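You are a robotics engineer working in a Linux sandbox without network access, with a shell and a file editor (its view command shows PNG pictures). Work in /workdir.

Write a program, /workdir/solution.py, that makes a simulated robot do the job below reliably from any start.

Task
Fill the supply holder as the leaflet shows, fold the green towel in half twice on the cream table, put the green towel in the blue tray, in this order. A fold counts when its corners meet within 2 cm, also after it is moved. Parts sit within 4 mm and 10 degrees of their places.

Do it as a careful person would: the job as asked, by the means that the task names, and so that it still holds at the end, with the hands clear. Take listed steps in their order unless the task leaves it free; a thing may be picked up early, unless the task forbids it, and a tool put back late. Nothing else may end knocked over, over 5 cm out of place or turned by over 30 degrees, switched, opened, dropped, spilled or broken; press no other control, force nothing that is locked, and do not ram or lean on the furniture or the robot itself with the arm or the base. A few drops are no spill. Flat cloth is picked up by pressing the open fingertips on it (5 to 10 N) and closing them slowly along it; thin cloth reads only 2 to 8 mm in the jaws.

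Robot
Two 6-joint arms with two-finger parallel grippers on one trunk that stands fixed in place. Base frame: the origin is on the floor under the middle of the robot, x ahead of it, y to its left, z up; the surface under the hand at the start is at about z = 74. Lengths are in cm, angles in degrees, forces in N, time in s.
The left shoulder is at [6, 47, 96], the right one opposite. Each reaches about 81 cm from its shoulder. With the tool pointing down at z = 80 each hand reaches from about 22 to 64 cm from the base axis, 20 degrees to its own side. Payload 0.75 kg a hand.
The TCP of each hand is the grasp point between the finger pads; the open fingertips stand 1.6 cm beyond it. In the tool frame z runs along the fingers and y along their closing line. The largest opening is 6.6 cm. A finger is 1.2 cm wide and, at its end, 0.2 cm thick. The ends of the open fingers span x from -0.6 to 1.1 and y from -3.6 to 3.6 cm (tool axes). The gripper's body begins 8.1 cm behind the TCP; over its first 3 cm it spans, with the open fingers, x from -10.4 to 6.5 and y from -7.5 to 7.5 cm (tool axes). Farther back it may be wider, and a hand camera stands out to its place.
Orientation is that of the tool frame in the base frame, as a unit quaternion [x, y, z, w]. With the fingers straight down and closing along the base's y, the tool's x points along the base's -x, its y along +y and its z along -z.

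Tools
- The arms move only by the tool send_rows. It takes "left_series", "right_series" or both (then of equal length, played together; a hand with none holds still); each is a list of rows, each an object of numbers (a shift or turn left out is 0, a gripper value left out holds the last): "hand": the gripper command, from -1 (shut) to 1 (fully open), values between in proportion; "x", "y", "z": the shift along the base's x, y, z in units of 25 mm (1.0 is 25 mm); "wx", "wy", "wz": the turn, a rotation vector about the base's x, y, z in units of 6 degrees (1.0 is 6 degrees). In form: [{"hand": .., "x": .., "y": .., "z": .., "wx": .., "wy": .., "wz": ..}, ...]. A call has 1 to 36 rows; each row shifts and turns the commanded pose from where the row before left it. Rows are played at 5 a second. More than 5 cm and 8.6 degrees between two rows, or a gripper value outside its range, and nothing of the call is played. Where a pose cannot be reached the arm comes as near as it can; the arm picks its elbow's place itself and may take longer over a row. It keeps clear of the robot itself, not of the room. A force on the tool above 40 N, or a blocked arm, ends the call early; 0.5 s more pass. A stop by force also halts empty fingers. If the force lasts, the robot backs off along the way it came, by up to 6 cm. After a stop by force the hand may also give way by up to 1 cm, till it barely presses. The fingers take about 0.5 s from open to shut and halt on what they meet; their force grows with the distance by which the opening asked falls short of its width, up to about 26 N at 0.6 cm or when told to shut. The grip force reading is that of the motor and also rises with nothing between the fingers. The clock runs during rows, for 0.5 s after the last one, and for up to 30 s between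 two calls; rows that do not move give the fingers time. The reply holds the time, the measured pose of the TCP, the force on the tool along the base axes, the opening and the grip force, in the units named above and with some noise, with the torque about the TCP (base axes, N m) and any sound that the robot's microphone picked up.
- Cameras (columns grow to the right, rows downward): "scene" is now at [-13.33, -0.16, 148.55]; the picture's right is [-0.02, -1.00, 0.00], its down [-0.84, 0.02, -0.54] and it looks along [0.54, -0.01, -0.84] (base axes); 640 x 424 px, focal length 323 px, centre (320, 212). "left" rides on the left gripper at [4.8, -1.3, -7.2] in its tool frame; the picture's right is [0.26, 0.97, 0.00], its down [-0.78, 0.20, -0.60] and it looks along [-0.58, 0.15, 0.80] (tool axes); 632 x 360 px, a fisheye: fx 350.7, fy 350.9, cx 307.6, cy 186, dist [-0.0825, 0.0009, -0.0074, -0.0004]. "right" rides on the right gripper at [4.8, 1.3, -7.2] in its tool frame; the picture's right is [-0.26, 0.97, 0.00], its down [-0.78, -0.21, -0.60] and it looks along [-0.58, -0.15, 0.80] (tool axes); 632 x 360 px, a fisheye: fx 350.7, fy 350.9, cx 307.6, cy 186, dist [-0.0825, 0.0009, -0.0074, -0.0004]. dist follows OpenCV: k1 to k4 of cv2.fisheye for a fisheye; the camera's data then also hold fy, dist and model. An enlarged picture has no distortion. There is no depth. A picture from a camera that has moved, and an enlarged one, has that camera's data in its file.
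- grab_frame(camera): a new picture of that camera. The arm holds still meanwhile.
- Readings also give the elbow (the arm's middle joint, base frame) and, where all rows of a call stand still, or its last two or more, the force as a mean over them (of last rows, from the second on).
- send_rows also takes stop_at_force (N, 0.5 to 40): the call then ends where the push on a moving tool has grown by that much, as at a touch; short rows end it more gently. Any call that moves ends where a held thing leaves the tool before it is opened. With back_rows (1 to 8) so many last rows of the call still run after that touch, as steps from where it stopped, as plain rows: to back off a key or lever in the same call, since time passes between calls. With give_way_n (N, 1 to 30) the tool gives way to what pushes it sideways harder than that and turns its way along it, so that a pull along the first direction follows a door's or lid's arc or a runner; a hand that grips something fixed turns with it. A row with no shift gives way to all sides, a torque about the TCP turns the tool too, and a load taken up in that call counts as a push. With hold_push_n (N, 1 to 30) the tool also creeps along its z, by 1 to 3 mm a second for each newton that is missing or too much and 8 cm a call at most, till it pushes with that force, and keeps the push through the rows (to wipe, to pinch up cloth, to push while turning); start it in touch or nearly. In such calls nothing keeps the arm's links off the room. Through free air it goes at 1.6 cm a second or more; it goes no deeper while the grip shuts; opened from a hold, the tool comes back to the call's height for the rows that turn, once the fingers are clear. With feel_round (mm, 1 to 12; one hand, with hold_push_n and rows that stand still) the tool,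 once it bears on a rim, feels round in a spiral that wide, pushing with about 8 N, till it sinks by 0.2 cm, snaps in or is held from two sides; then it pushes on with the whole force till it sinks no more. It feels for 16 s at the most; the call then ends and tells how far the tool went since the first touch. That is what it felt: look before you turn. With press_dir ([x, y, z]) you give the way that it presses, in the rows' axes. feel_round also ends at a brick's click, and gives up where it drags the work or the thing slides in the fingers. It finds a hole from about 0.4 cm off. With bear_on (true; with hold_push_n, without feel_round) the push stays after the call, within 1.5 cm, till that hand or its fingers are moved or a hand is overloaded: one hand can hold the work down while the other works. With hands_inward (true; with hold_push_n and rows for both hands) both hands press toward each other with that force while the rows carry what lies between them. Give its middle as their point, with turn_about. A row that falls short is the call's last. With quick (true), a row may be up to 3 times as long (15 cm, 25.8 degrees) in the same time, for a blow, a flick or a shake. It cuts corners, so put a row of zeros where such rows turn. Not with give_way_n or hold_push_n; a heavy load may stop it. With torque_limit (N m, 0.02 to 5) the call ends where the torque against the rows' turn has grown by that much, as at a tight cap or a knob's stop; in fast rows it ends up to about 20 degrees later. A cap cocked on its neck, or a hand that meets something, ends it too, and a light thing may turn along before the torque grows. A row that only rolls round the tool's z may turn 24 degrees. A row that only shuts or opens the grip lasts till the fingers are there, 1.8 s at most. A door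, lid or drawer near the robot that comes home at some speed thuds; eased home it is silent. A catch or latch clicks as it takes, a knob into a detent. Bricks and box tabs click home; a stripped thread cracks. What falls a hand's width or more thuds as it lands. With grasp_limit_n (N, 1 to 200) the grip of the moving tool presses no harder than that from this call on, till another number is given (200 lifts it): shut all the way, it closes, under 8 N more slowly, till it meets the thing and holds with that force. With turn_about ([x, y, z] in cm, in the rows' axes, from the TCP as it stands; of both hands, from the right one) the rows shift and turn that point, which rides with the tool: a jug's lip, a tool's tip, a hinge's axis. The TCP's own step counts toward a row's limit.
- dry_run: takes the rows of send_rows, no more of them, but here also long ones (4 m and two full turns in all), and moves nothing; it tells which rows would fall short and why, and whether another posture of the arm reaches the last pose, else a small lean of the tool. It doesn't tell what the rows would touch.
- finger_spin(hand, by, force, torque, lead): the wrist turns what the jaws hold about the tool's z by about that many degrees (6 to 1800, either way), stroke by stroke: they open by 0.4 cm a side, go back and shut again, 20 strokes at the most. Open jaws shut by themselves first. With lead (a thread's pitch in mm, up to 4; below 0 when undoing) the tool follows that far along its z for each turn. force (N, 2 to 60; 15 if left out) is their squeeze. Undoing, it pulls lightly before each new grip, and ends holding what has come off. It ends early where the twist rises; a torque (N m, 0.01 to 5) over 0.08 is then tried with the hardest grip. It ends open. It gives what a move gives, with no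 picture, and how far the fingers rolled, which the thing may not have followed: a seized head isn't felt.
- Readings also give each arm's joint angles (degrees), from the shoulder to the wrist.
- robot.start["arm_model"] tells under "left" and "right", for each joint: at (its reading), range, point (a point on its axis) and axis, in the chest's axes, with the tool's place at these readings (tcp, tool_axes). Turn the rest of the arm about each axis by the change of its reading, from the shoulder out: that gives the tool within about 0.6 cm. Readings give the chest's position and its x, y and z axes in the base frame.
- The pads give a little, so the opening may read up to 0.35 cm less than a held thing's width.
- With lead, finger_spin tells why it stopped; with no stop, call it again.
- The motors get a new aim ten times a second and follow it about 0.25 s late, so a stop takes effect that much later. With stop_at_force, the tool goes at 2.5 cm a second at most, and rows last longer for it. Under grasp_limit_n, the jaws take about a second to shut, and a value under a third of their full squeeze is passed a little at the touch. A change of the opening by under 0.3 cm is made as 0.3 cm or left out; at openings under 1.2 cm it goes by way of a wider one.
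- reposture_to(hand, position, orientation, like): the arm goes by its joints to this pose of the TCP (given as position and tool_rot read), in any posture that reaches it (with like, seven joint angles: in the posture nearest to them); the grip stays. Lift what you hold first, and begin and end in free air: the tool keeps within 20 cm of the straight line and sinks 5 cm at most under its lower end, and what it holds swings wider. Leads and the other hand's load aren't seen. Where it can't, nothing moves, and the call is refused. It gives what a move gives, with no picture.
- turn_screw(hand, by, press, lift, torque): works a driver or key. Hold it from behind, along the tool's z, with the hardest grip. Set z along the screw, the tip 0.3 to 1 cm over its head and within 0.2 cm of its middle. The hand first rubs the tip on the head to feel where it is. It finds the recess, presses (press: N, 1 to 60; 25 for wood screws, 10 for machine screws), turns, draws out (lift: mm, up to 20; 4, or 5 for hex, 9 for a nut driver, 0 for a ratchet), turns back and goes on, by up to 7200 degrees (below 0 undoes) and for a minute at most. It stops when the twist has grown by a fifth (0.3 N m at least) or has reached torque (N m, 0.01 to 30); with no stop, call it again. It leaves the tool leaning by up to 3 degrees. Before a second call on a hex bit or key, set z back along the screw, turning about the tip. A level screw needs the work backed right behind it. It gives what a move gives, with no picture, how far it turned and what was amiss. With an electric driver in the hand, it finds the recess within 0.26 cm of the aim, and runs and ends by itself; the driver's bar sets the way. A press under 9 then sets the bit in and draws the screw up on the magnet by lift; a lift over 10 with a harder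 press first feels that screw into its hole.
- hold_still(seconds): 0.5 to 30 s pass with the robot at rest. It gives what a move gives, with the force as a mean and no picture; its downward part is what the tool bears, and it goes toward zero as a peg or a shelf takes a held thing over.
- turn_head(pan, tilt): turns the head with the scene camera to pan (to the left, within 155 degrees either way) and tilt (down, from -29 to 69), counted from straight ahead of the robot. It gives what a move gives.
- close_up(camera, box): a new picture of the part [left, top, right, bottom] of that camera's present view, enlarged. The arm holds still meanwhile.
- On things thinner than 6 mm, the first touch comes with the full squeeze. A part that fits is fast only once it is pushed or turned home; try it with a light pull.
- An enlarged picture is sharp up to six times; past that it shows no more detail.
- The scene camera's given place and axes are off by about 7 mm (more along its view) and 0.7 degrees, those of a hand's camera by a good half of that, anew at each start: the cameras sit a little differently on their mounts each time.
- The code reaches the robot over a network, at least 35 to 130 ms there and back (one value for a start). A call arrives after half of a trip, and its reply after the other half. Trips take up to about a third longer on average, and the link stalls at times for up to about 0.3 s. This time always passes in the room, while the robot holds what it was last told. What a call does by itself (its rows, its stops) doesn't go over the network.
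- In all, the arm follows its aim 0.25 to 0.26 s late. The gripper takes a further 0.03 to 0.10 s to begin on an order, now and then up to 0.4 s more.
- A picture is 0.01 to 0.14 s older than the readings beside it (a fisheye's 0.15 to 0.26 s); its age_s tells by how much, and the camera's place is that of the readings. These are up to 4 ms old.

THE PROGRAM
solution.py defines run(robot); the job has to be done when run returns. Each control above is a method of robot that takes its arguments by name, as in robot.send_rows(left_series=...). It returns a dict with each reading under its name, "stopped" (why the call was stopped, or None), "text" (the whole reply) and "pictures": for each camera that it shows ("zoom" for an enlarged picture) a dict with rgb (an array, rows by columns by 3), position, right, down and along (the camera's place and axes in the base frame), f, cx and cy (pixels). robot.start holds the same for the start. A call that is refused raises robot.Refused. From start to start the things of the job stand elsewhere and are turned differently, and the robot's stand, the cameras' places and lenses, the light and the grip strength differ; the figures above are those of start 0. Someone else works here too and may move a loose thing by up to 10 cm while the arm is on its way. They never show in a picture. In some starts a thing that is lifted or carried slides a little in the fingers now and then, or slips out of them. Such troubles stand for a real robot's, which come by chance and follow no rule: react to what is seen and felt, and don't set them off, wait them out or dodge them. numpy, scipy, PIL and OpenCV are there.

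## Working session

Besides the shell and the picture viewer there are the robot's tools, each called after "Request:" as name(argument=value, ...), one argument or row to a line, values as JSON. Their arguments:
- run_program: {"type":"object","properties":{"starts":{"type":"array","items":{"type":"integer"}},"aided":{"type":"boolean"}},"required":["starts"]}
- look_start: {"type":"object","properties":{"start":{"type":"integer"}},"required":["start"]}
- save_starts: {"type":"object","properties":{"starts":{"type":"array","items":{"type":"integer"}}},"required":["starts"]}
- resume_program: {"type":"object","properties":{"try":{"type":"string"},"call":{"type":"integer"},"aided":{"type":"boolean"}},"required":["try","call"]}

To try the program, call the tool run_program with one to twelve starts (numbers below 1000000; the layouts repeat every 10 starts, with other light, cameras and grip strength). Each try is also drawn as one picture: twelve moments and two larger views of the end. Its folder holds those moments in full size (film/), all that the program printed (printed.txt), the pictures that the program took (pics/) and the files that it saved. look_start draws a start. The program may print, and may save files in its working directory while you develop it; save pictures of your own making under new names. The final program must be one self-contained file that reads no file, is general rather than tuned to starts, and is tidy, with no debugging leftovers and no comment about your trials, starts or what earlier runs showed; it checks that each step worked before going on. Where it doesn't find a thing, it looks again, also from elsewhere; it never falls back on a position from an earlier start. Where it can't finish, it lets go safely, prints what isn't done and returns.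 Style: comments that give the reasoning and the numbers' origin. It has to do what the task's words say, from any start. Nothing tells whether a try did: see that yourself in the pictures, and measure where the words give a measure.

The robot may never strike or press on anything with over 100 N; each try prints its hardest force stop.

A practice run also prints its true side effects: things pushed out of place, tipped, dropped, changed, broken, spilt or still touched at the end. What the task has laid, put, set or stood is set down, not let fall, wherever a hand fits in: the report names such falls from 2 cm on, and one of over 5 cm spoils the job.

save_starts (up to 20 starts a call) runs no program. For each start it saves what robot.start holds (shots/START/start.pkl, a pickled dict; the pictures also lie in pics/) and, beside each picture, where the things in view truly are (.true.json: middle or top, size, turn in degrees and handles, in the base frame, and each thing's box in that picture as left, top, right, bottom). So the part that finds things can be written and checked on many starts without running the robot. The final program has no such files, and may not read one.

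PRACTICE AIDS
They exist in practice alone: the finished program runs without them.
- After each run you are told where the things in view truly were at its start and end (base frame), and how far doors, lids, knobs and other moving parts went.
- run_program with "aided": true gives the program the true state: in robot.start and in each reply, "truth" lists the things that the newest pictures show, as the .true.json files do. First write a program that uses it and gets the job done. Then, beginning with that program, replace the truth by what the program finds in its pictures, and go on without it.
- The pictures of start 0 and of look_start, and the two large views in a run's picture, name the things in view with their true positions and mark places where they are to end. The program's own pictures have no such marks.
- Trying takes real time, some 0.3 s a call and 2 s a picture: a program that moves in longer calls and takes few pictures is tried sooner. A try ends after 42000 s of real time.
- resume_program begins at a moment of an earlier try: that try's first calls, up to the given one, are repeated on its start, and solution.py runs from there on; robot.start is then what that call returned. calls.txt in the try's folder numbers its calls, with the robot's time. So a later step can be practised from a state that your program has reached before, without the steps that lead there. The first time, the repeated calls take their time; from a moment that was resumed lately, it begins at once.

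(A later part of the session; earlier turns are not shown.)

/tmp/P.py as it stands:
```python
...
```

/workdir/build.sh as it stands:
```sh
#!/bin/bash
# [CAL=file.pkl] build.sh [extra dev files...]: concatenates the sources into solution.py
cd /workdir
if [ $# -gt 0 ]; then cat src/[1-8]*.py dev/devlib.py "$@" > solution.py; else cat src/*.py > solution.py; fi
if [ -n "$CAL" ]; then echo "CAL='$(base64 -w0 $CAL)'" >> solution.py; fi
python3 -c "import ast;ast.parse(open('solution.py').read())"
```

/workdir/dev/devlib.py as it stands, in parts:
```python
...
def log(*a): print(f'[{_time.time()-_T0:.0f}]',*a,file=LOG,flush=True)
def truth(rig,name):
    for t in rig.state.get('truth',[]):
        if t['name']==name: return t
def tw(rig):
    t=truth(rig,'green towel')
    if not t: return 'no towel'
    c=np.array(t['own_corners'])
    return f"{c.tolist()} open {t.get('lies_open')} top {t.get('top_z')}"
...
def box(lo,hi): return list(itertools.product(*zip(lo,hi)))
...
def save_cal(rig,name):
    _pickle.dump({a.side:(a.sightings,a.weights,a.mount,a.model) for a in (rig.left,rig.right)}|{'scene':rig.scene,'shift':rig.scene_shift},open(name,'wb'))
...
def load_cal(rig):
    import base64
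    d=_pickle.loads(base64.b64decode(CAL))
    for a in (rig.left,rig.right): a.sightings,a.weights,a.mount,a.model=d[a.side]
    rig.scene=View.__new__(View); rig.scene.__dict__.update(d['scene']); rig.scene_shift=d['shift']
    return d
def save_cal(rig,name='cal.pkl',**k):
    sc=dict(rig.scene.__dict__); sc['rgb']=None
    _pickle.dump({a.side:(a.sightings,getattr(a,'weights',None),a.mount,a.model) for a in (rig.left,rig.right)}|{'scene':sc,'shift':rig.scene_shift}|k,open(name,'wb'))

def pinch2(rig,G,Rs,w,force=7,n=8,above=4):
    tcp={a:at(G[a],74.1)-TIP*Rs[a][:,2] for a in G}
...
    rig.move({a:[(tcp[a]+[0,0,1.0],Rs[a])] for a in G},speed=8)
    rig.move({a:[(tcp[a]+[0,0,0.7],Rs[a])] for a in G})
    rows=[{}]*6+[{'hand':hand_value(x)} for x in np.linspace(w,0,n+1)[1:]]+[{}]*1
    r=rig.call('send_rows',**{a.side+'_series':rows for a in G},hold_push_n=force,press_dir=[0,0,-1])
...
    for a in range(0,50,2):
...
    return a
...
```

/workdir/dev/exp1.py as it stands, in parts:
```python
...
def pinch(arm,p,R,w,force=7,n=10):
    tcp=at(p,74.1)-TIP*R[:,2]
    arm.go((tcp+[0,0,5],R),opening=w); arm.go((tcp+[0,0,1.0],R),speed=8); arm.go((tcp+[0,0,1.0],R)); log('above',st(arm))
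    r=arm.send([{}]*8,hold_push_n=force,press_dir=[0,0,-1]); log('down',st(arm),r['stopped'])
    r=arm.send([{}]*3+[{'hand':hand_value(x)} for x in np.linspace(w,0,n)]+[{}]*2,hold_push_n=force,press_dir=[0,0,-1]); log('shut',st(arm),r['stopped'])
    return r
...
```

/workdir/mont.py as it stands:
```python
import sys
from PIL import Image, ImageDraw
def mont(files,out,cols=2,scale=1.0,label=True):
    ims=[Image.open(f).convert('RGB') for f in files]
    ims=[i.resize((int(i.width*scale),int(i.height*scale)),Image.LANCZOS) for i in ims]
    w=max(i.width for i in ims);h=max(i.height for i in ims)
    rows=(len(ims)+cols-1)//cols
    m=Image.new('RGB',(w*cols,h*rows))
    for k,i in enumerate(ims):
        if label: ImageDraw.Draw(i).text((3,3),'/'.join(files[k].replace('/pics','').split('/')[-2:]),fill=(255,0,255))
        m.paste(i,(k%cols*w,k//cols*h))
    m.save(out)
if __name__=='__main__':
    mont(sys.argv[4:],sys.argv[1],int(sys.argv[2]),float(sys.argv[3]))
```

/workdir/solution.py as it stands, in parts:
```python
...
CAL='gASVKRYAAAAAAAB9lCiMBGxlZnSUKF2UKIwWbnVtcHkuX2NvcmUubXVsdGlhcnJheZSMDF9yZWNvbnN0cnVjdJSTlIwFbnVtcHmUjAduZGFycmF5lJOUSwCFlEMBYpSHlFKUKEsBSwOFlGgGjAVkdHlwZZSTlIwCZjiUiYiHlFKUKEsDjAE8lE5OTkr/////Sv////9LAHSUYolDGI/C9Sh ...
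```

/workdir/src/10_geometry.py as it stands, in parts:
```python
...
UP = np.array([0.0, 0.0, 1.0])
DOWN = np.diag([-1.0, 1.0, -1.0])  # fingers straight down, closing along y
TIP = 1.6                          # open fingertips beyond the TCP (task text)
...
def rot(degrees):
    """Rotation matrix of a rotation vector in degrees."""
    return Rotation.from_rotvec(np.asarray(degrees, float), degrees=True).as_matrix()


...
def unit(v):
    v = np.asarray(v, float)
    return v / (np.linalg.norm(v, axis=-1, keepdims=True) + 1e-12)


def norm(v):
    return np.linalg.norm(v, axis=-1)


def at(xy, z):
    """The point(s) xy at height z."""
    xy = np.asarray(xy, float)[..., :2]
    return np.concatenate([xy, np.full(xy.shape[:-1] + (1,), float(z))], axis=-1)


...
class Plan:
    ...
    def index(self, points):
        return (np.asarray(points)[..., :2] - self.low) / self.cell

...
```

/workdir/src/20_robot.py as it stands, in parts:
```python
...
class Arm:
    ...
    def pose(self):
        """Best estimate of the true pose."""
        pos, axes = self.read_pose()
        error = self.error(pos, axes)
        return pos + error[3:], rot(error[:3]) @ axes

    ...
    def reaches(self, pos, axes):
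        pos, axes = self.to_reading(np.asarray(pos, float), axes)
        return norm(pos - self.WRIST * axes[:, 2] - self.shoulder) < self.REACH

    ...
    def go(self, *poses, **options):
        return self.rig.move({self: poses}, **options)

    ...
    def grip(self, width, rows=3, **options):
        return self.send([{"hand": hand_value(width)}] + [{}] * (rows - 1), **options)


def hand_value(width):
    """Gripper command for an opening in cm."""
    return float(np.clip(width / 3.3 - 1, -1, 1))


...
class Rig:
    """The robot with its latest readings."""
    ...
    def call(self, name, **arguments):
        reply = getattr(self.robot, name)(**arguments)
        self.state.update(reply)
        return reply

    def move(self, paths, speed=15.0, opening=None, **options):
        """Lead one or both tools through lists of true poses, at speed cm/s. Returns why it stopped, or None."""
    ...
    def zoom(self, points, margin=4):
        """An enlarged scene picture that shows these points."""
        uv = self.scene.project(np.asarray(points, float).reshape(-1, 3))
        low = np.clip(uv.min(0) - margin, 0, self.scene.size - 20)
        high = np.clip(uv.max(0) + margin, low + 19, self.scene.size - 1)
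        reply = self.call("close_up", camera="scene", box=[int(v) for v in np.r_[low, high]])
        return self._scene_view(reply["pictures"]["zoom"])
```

View /workdir/pics/a.png

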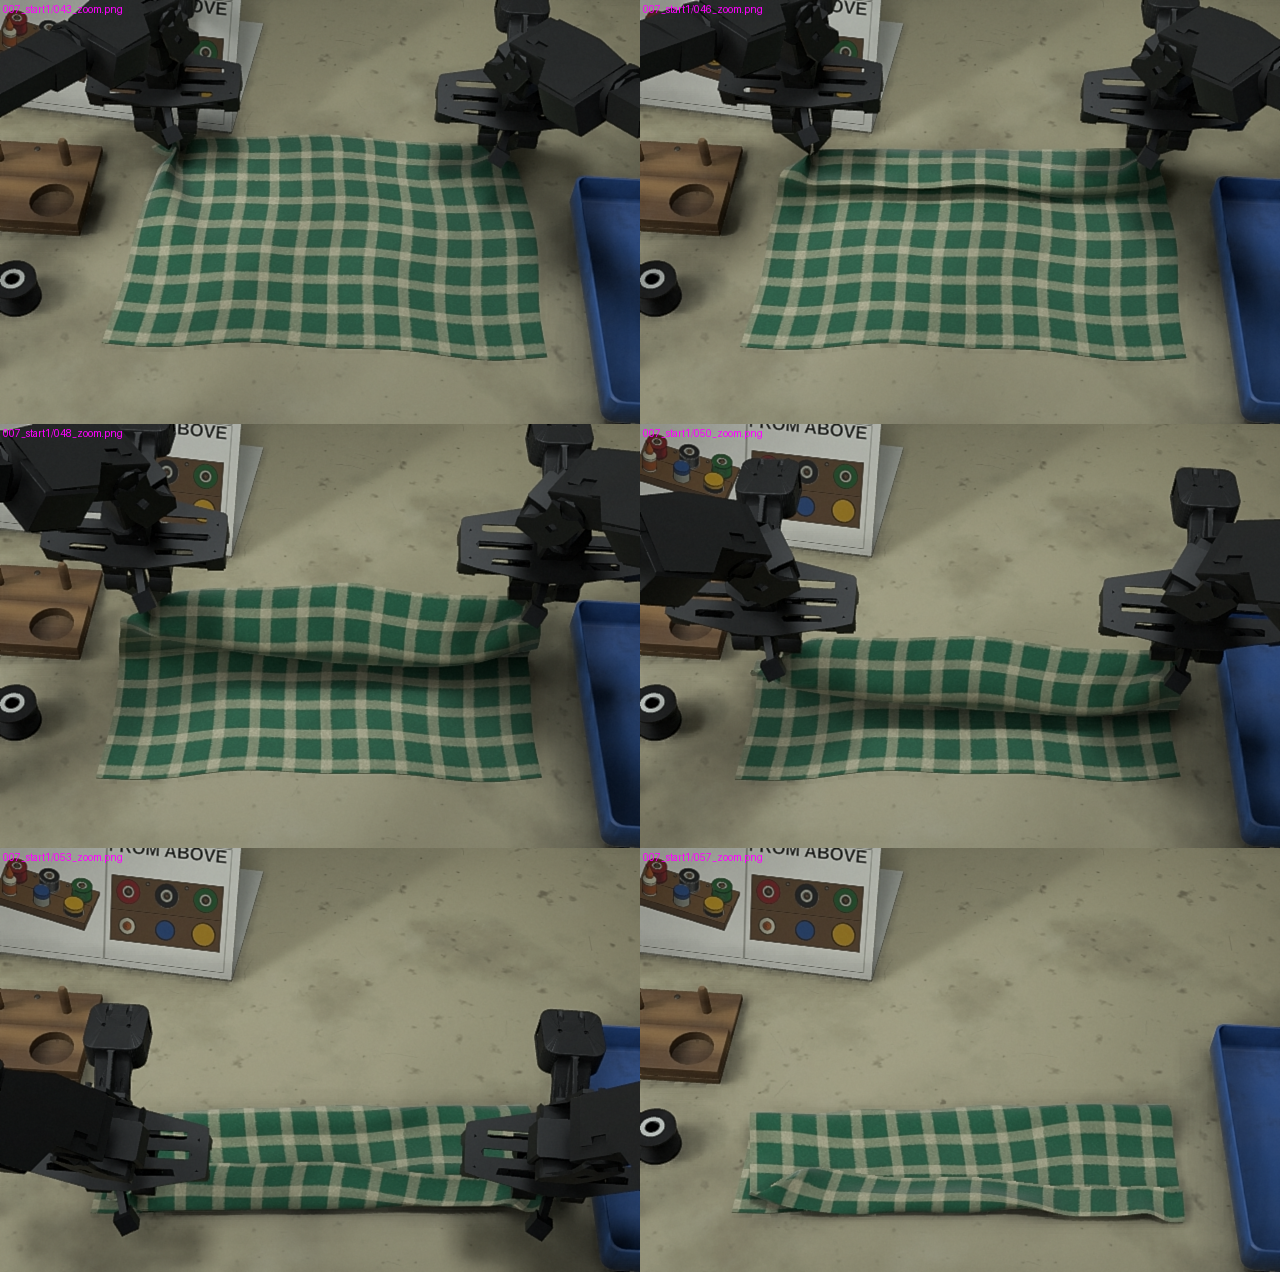

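```bash
cd /workdir
sed -n 26,36p runs/007_start1/calls.txt | tr '\n' ';'
python3 - <<'E'
s=open('/workdir/dev/devlib.py').read()
s=s[:s.index('def pinch2')]+'''
def pinch2(rig,G,Rs,w,force=7,n=8,above=4):
    tcp={a:at(G[a],74.1)-TIP*Rs[a][:,2] for a in G}
    rig.move({a:[(tcp[a]+[0,0,above],Rs[a])] for a in G},opening=w,speed=20)
    rig.move({a:[(tcp[a]+[0,0,1.0],Rs[a])] for a in G},speed=8)
    rig.move({a:[(tcp[a]+[0,0,0.7],Rs[a])] for a in G})
    rows=[{}]*6+[{'hand':hand_value(x)} for x in np.linspace(w,0,n+1)[1:]]+[{}]*1
    r=rig.call('send_rows',**{a.side+'_series':rows for a in G},hold_push_n=force,press_dir=[0,0,-1])
    if r['stopped']: rig.call('send_rows',**{a.side+'_series':[{'hand':-1}] for a in G})
    log('shut',[(a.pose()[0]+TIP*a.pose()[1][:,2]-G[a],a.width) for a in G],str(r['stopped'])[:20])
def carry(rig,paths,speed=12):
    for _ in range(4):
        s=rig.move(paths,speed=speed)
        if not s: return
        a=next(iter(paths)); k=int(np.argmin([norm(p-a.pose()[0]) for p,_ in paths[a]]))
        log('stop',s[:60],k,[b.width for b in paths])
        paths={b:v[min(k+1,len(v)-1):] for b,v in paths.items()}
def tool(yaw,lean=0):
    return rot([0,0,yaw])@rot([0,-lean,0])@DOWN
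def least_lean(arm,p,yaw):
    for a in range(0,50,2):
        R=tool(yaw,a)
        if arm.reaches(np.array(p)-TIP*R[:,2],R): break
    return a
def fold_err(rig):
    t=truth(rig,'green towel');c=np.array(t['own_corners']);return f"L {c[3]-c[0]} R {c[2]-c[1]} open {t['lies_open']} top {t['top_z']}"
'''
open('/workdir/dev/devlib.py','w').write(s)
E
cat > dev/exp3.py <<'E'
def run(robot):
    rig=Rig(robot) if 'arm_model' in robot.start else None
    if rig is None:
        robot.start['arm_model']=_pickle.loads(__import__('base64').b64decode(CAL)); robot.start['arm_model']={k:robot.start['arm_model'][k][3] for k in ('left','right')}; rig=Rig(robot)
    d=load_cal(rig); C=d['C']+np.array([[0,.6,0],[0,0,0],[.3,0,0],[.3,.6,0]]); c=d['c']
    shot=lambda s:(rig.zoom(box(c-[17,24,0],c+[17,24,12])),log(s,tw(rig)))
    L,R=rig.left,rig.right
    G={L:C[3]+[-P['ix'],-P['iy'],0],R:C[2]+[-P['ix'],P['iy'],0]}; T={L:C[0]+[P['ex'],-P['iy'],0],R:C[1]+[P['ex'],P['iy'],0]}
    a0={a:least_lean(a,G[a],-a.sign*P['y0']) for a in G}; log(P,a0.values())
    Rs={a:tool(-a.sign*P['y0'],a0[a]) for a in G}
    pinch2(rig,G,Rs,P['w'])
    def arc(ss): 
        out={}
        for a in G:
            out[a]=[]
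            for s in ss:
                Rr=tool(-a.sign*np.interp(s,[0,1],[P['y0'],P['y1']]),np.interp(s,[0,.5,1],[a0[a],P['lm'],P['l1']]))
                p=G[a]+(T[a]-G[a])*s+UP*np.interp(s,[0,0.1,0.3,0.5,0.7,0.9,1],P['z'])
                out[a].append((p-TIP*Rr[:,2],Rr))
        return out
    for ss in ([.1,.3],[.5,.7],[.9,1]):
        carry(rig,arc(ss)); shot('arc'); log([a.width for a in G])
    rig.call('send_rows',left_series=[{'hand':hand_value(P['wo'])},{}],right_series=[{'hand':hand_value(P['wo'])},{}])
    rig.move({a:[(a.pose()[0]+[-1,a.sign*1,6],a.pose()[1]),([30,a.sign*36,98],a.pose()[1])] for a in G},speed=22)
    shot('end'); log(fold_err(rig))
E
cat > dev/mk.sh <<'E'
#!/bin/bash
# mk.sh cal exp 'python overriding P'
cd /workdir; echo "$3" > /tmp/P.py; CAL=$1 ./build.sh $2 /tmp/P.py
E
chmod +x dev/mk.sh
cat > dev/show.sh <<'E'
#!/bin/bash
# show.sh n cols scale : logs and zoom montage of the last n runs
cd /workdir; F=""
for R in $(ls -d runs/* | tail -$1); do echo $R; cut -c1-${W:-200} $R/log.txt; tail -3 $R/printed.txt 2>/dev/null| cut -c1-300; F="$F $(ls $R/pics/*zoom.png | tail -${K:-4})"; done
python3 mont.py pics/a.png $2 $3 $F; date
E
chmod +x dev/show.sh
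dev/mk.sh runs/007_start1/cal.pkl dev/exp3.py "P=dict(ix=2.0,iy=2.0,ex=1.0,w=3.0,y0=45,y1=135,lm=30,l1=20,z=[0,5,10,12.5,9,4,2],wo=4)"
```

```text
26 38.4 s send_rows;27 39.5 s hold_still;28 39.6 s grab_frame;29 42.7 s send_rows;30 46.0 s send_rows;31 47.4 s send_rows;32 48.4 s send_rows;33 49.4 s send_rows;34 53.2 s send_rows;35 53.3 s close_up;36 55.6 s send_rows;
```

Request:
resume_program(
  try="runs/007_start1",
  call=30,
  aided=true,
)

```text
start 1: the program ran to its end; ended at 66 s after 13 calls; force stops 0; side effects: none; picture: runs/008_start1/film.png
truly, at the start (base frame, cm): green wire spool middle [42.2, 47.9, 75.5], turned -106.0 degrees; red wire spool middle [43.5, 39.5, 75.5], turned 169.0 degrees; black wire spool middle [41.1, 29.8, 75.5], turned 156.0 degrees; glue bottle middle [32.7, 34.9, 77.9], turned -107.0 degrees; blue fuse jar middle [29.2, 43.0, 76.1], turned 176.0 degrees; yellow grease pot middle [32.2, 53.2, 75.6], turned 138.0 degrees; green towel middle [50.4, 0.6, 74.1], its own corners [[35.0, 20.6, 74.1], [37.2, -19.4, 74.1], [64.9, -19.0, 74.1], [62.7, 21.1, 74.1]], 100% lying open; cream table top [60.0, 1.5, 74.0], turned -90.0 degrees; towel tray top [45.0, -33.0, 74.4], turned -90.0 degrees; blue tray middle [45.0, -33.0, 75.7], turned -90.0 degrees
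truly, at the end (base frame, cm): green wire spool middle [42.2, 47.9, 75.5], turned -106.0 degrees; red wire spool middle [43.5, 39.5, 75.5], turned 169.0 degrees; black wire spool middle [41.1, 29.8, 75.5], turned 156.0 degrees; glue bottle middle [32.7, 34.9, 77.9], turned -107.0 degrees; blue fuse jar middle [29.2, 43.0, 76.1], turned 176.0 degrees; yellow grease pot middle [32.2, 53.2, 75.6], turned 138.0 degrees; green towel middle [44.4, 5.8, 74.4], its own corners [[28.6, 22.4, 74.1], [41.1, -15.8, 74.1], [63.5, -4.5, 74.1], [39.2, 19.6, 75.8]], 67% lying open; cream table top [60.0, 1.5, 74.0], turned -90.0 degrees; towel tray top [45.0, -33.0, 74.4], turned -90.0 degrees; blue tray middle [45.0, -33.0, 75.7], turned -90.0 degrees
```

```bash
cd /workdir; dev/show.sh 1 2 1
```

```text
runs/008_start1
[104] {'ix': 2.0, 'iy': 2.0, 'ex': 1.0, 'w': 3.0, 'y0': 45, 'y1': 135, 'lm': 30, 'l1': 20, 'z': [0, 5, 10, 12.5, 9, 4, 2], 'wo': 4} dict_values([6, 18])
[174] shut [(array([ 0.29, -0.19,  0.09]), 0.19), (array([0.38, 0.1 , 0.47]), 0.0)] None
[196] arc [[33.2, 21.3, 74.1], [39.5, -18.4, 74.1], [66.6, -13.9, 74.1], [54.2, 20.0, 80.8]] open 0.91 top 82.9
[196] [0.18, 0.0]
[220] arc [[30.3, 22.0, 74.1], [40.8, -16.7, 74.1], [65.8, -6.9, 74.1], [45.7, 19.0, 83.2]] open 0.74 top 84.9
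[220] [0.14, 0.0]
[238] arc [[28.6, 22.4, 74.1], [41.1, -15.8, 74.1], [63.4, -4.5, 74.1], [38.0, 17.8, 76.0]] open 0.66 top 77.6
[238] [0.14, 0.0]
[262] end [[28.6, 22.4, 74.1], [41.1, -15.8, 74.1], [63.5, -4.5, 74.1], [39.2, 19.6, 75.8]] open 0.67 top 77.7
[262] L [10.6 -2.8  1.7] R [22.4 11.3  0. ] open 0.67 top 77.7
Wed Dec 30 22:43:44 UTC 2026
```

View /workdir/pics/a.png

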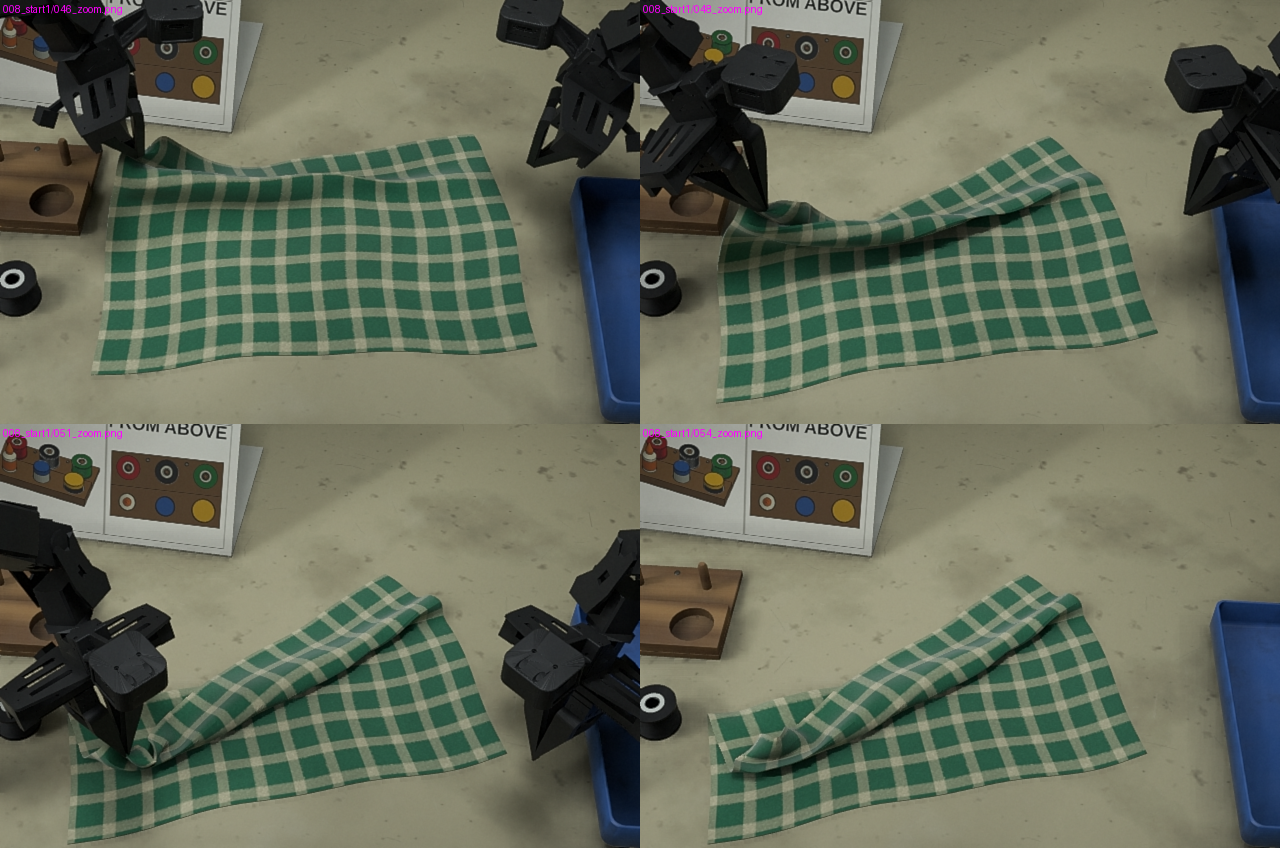

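```bash
cd /workdir
cat >> dev/devlib.py <<'E'
def resumed(robot):
    import base64
    d=_pickle.loads(base64.b64decode(CAL))
    if 'arm_model' not in robot.start: robot.start['arm_model']={k:d[k][3] for k in ('left','right')}
    rig=Rig(robot); load_cal(rig); return rig,d
def tips(p,R): return (np.asarray(p,float)-TIP*R[:,2],R)
E
cat > dev/exp4.py <<'E'
def run(robot):
    rig,d=resumed(robot); C=d['C']+np.array([[0,.6,0],[0,0,0],[.3,0,0],[.3,.6,0]]); c=d['c']
    shot=lambda s:(rig.zoom(box(c-[22,24,0],c+[15,24,10])),log(s,tw(rig)))
    L,R=rig.left,rig.right
    G={L:(C[3]+C[0])/2+[0,-P['iy'],0],R:(C[2]+C[1])/2+[0,P['iy'],0]}
    Rs={a:tool(-a.sign*90) for a in G}; log(P)
    pinch2(rig,G,Rs,P['w'],n=P['n'])
    shot('pinched')
    def path(pts): return {a:[tips([x,G[a][1]-a.sign*P['slack'],74+z],rot([0,-l,0])@Rs[a]) for x,z,l in pts] for a in G}
    xm=c[0]; xe=P['xe']
    carry(rig,path([(xm,6,0),(xm,15,0),(xe+2,14,0)])); shot('up'); log([a.width for a in G])
    carry(rig,path([(xe-2,10,10),(xe-7,5,20),(xe-11,2,30),(xe-13,1.5,30)])); shot('laid'); log([a.width for a in G])
    rig.call('send_rows',left_series=[{'hand':hand_value(P['wo'])},{}],right_series=[{'hand':hand_value(P['wo'])},{}])
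    rig.move({a:[(a.pose()[0]+[-4,0,2.5],a.pose()[1]),(a.pose()[0]+[-4,0,10],Rs[a]),([32,a.sign*38,98],Rs[a])] for a in G},speed=22)
    shot('end'); log(fold_err(rig)); save_cal(rig,C=C,c=c)
E
dev/mk.sh runs/007_start1/cal.pkl dev/exp4.py "P=dict(iy=3.0,w=6.0,n=12,slack=0.3,xe=46,wo=2.5)"
```

```text
(no output)
```

Request:
resume_program(
  try="runs/007_start1",
  call=30,
  aided=true,
)

```text
start 1: the program ran to its end; ended at 76 s after 12 calls; force stops 0; side effects: none; picture: runs/009_start1/film.png
truly, at the start (base frame, cm): green wire spool middle [42.2, 47.9, 75.5], turned -106.0 degrees; red wire spool middle [43.5, 39.5, 75.5], turned 169.0 degrees; black wire spool middle [41.1, 29.8, 75.5], turned 156.0 degrees; glue bottle middle [32.7, 34.9, 77.9], turned -107.0 degrees; blue fuse jar middle [29.2, 43.0, 76.1], turned 176.0 degrees; yellow grease pot middle [32.2, 53.2, 75.6], turned 138.0 degrees; green towel middle [50.4, 0.6, 74.1], its own corners [[35.0, 20.6, 74.1], [37.2, -19.4, 74.1], [64.9, -19.0, 74.1], [62.7, 21.1, 74.1]], 100% lying open; cream table top [60.0, 1.5, 74.0], turned -90.0 degrees; towel tray top [45.0, -33.0, 74.4], turned -90.0 degrees; blue tray middle [45.0, -33.0, 75.7], turned -90.0 degrees
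truly, at the end (base frame, cm): green wire spool middle [42.2, 47.9, 75.5], turned -106.0 degrees; red wire spool middle [43.5, 39.5, 75.5], turned 169.0 degrees; black wire spool middle [41.1, 29.8, 75.5], turned 156.0 degrees; glue bottle middle [32.7, 34.9, 77.9], turned -107.0 degrees; blue fuse jar middle [29.2, 43.0, 76.1], turned 176.0 degrees; yellow grease pot middle [32.2, 53.2, 75.6], turned 138.0 degrees; green towel middle [38.8, 0.5, 74.2], its own corners [[44.5, 21.4, 74.1], [44.8, -18.7, 74.1], [45.1, -19.9, 74.2], [45.1, 20.2, 74.3]], 54% lying open; cream table top [60.0, 1.5, 74.0], turned -90.0 degrees; towel tray top [45.0, -33.0, 74.4], turned -90.0 degrees; blue tray middle [45.0, -33.0, 75.7], turned -90.0 degrees
```

```bash
cd /workdir; dev/show.sh 1 2 1
```

```text
runs/009_start1
[5] {'iy': 3.0, 'w': 6.0, 'n': 12, 'slack': 0.3, 'xe': 46, 'wo': 2.5}
[103] shut [(array([ 0.17, -0.33,  0.03]), 0.22), (array([0.11, 0.32, 0.19]), 0.21)] None
[106] pinched [[37.7, 20.6, 74.1], [40.3, -19.4, 74.1], [63.3, -19.0, 74.1], [60.9, 21.0, 74.1]] open 0.89 top 75.9
[128] up [[48.3, 21.3, 74.2], [47.5, -18.2, 74.1], [49.9, -19.6, 74.1], [51.0, 20.4, 74.4]] open 0.19 top 87.7
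[128] [0.22, 0.21]
[151] laid [[44.5, 21.4, 74.1], [44.8, -18.7, 74.1], [45.1, -19.9, 74.2], [44.9, 20.2, 74.3]] open 0.51 top 78.9
[151] [0.22, 0.21]
[168] end [[44.5, 21.4, 74.1], [44.8, -18.7, 74.1], [45.1, -19.9, 74.2], [45.1, 20.2, 74.3]] open 0.54 top 75.7
[168] L [ 0.6 -1.2  0.2] R [ 0.3 -1.2  0.1] open 0.54 top 75.7
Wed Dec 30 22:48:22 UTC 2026
```

View /workdir/pics/a.png

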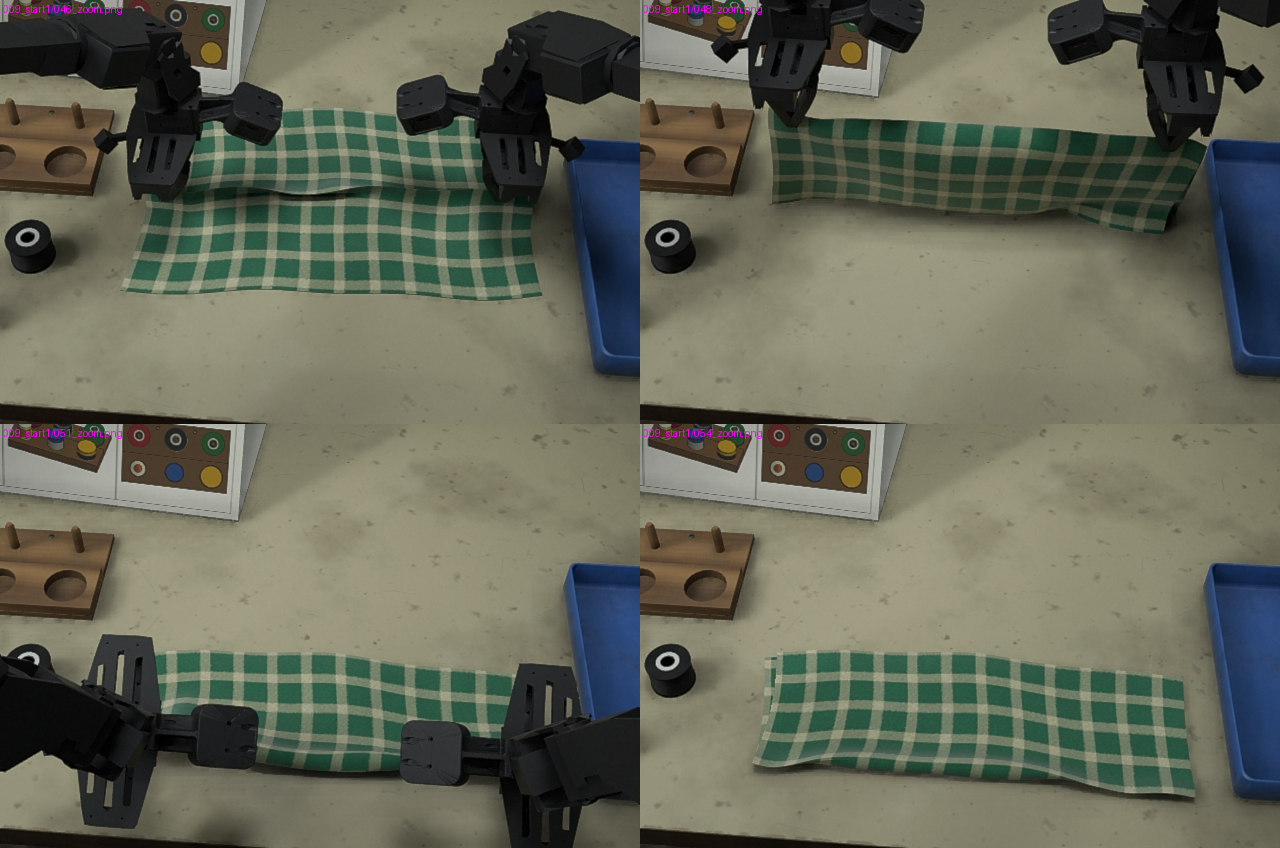

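```bash
cd /workdir
tail -2 runs/009_start1/calls.txt; head -2 runs/009_start1/calls.txt
cat > dev/exp5.py <<'E'
def quad_err(rig):
    t=truth(rig,'green towel');c=np.array(t['own_corners']);return f"max {norm(c[:,None]-c[None]).max():.2f} rel {(c-c.mean(0))[:,:2].round(1).tolist()} mid {t['centre']} open {t['lies_open']} top {t['top_z']}"
def run(robot):
    rig,d=resumed(robot); c=d['c']; OFF=np.array([-0.2,-1.0,0])
    shot=lambda s:(rig.zoom(box([28,-44,74],[60,24,90])),log(s,quad_err(rig)))
    R=rig.right
    C=np.array(truth(rig,'green towel')['own_corners'])+OFF
    l=(C[0]+C[3])/2;r=(C[1]+C[2])/2; u=unit(l-r); yaw=np.degrees(np.arctan2(-u[0],u[1]))
    G=(l+r)/2-P['ix']*np.array([u[1],-u[0],0]); log(P,G,yaw)
    R0=tool(yaw,least_lean(R,G,yaw))
    R.go((G+[-3,-8,16],R0),speed=22)
    pinch2(rig,{R:G},{R:R0},P['w'],n=P['n'])
    shot('pinched')
    xe=P['xe'];y=-10
    carry(rig,{R:[tips(at(G,80),R0),tips(at(G,95),R0)]}); shot('up'); log(R.width)
    path=lambda pts:{R:[tips([x,y,74+z],rot([0,-l,0])@tool(90)) for x,z,l in pts]}
    carry(rig,path([(xe+3,21,0)])); shot('turned')
    carry(rig,path([(xe,17,0),(xe-5,12,10),(xe-11,6,20),(xe-16,2.5,30),(xe-18,2,30)])); shot('laid'); log(R.width)
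    R.grip(P['wo'],rows=2)
    p,Rr=R.pose()
    R.go((p+[-4,0,2.5],Rr),(p+[-4,0,10],tool(90)),([32,-38,98],tool(45)),speed=22)
    shot('end'); save_cal(rig,c=c)
E
dev/mk.sh runs/009_start1/cal.pkl dev/exp5.py "P=dict(ix=6.5,w=6.4,n=12,xe=53,wo=3)"
```

```text
41 75.5 s send_rows
42 75.6 s close_up
1 3.2 s send_rows
2 4.3 s turn_head
```

Request:
resume_program(
  try="runs/009_start1",
  call=42,
  aided=true,
)

```text
start 1: the program ran to its end; ended at 100 s after 15 calls; force stops 0; side effects: none; picture: runs/010_start1/film.png
truly, at the start (base frame, cm): green wire spool middle [42.2, 47.9, 75.5], turned -106.0 degrees; red wire spool middle [43.5, 39.5, 75.5], turned 169.0 degrees; black wire spool middle [41.1, 29.8, 75.5], turned 156.0 degrees; glue bottle middle [32.7, 34.9, 77.9], turned -107.0 degrees; blue fuse jar middle [29.2, 43.0, 76.1], turned 176.0 degrees; yellow grease pot middle [32.2, 53.2, 75.6], turned 138.0 degrees; green towel middle [50.4, 0.6, 74.1], its own corners [[35.0, 20.6, 74.1], [37.2, -19.4, 74.1], [64.9, -19.0, 74.1], [62.7, 21.1, 74.1]], 100% lying open; cream table top [60.0, 1.5, 74.0], turned -90.0 degrees; towel tray top [45.0, -33.0, 74.4], turned -90.0 degrees; blue tray middle [45.0, -33.0, 75.7], turned -90.0 degrees
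truly, at the end (base frame, cm): green wire spool middle [42.2, 47.9, 75.5], turned -106.0 degrees; red wire spool middle [43.5, 39.5, 75.5], turned 169.0 degrees; black wire spool middle [41.1, 29.8, 75.5], turned 156.0 degrees; glue bottle middle [32.7, 34.9, 77.9], turned -107.0 degrees; blue fuse jar middle [29.2, 43.0, 76.1], turned 176.0 degrees; yellow grease pot middle [32.2, 53.2, 75.6], turned 138.0 degrees; green towel middle [41.4, -2.6, 76.2], its own corners [[36.0, 8.9, 74.1], [40.2, -8.0, 74.1], [43.4, -8.0, 74.1], [41.2, 4.2, 74.2]], 26% lying open; cream table top [60.0, 1.5, 74.0], turned -90.0 degrees; towel tray top [45.0, -33.0, 74.4], turned -90.0 degrees; blue tray middle [45.0, -33.0, 75.7], turned -90.0 degrees
```

```bash
cd /workdir; K=5 dev/show.sh 1 3 0.7
```

```text
runs/010_start1
[174] {'ix': 6.5, 'w': 6.4, 'n': 12, 'xe': 53, 'wo': 3} [38.18 -0.27 74.17] 0.21432236513421093
[260] shut [(array([0.18, 0.81, 0.36]), 0.19)] None
[262] pinched max 39.61 rel [[-0.8, 20.2], [-0.0, -18.3], [0.2, -19.4], [0.5, 17.4]] mid [38.9, 2.5, 74.3] open 0.5 top 76.2
[280] up max 19.33 rel [[-2.0, 10.3], [-0.9, -9.0], [2.1, -5.2], [0.6, 3.8]] mid [37.3, 1.2, 81.3] open 0.2 top 93.1
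[280] 0.19
[287] turned max 19.05 rel [[-2.3, 10.2], [-0.9, -8.8], [2.7, -5.2], [0.6, 3.9]] mid [38.0, 0.8, 81.2] open 0.19 top 93.0
[298] laid max 17.29 rel [[-4.5, 9.0], [-0.4, -7.8], [4.3, -5.3], [0.5, 4.2]] mid [39.7, -1.4, 81.1] open 0.18 top 92.9
[298] 0.19
[312] end max 18.45 rel [[-4.2, 9.6], [0.0, -7.3], [3.2, -7.3], [1.0, 4.9]] mid [41.4, -2.6, 76.2] open 0.26 top 81.9
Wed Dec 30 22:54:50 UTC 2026
```

View /workdir/pics/a.png

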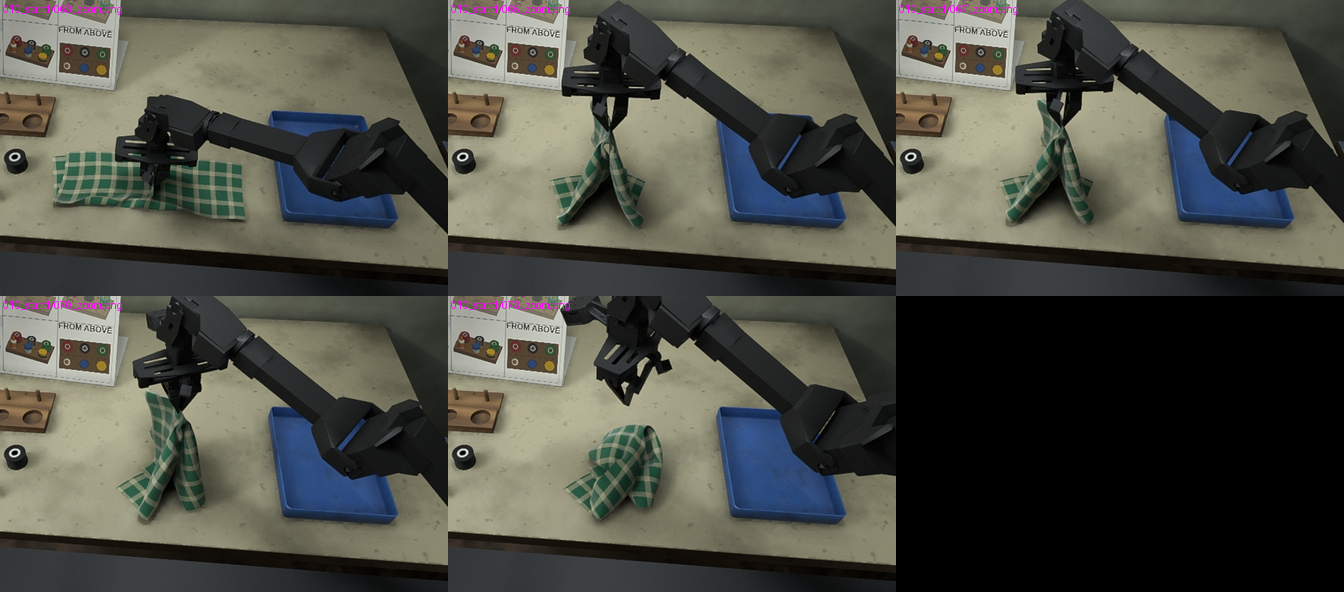

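```bash
cd /workdir; ls; wc -l src/*.py dev/*.py
```

```text
build.sh
dev
mont.py
pics
runs
shots
solution.py
src
start0
  126 src/10_geometry.py
  187 src/20_robot.py
   77 src/30_calib.py
   40 dev/base0.py
   92 dev/devlib.py
   59 dev/exp1.py
   26 dev/exp2.py
   25 dev/exp3.py
   15 dev/exp4.py
   22 dev/exp5.py
  104 dev/fit_holder.py
   35 dev/jfit.py
   11 dev/off.py
   52 dev/towel_align.py
  871 total
```

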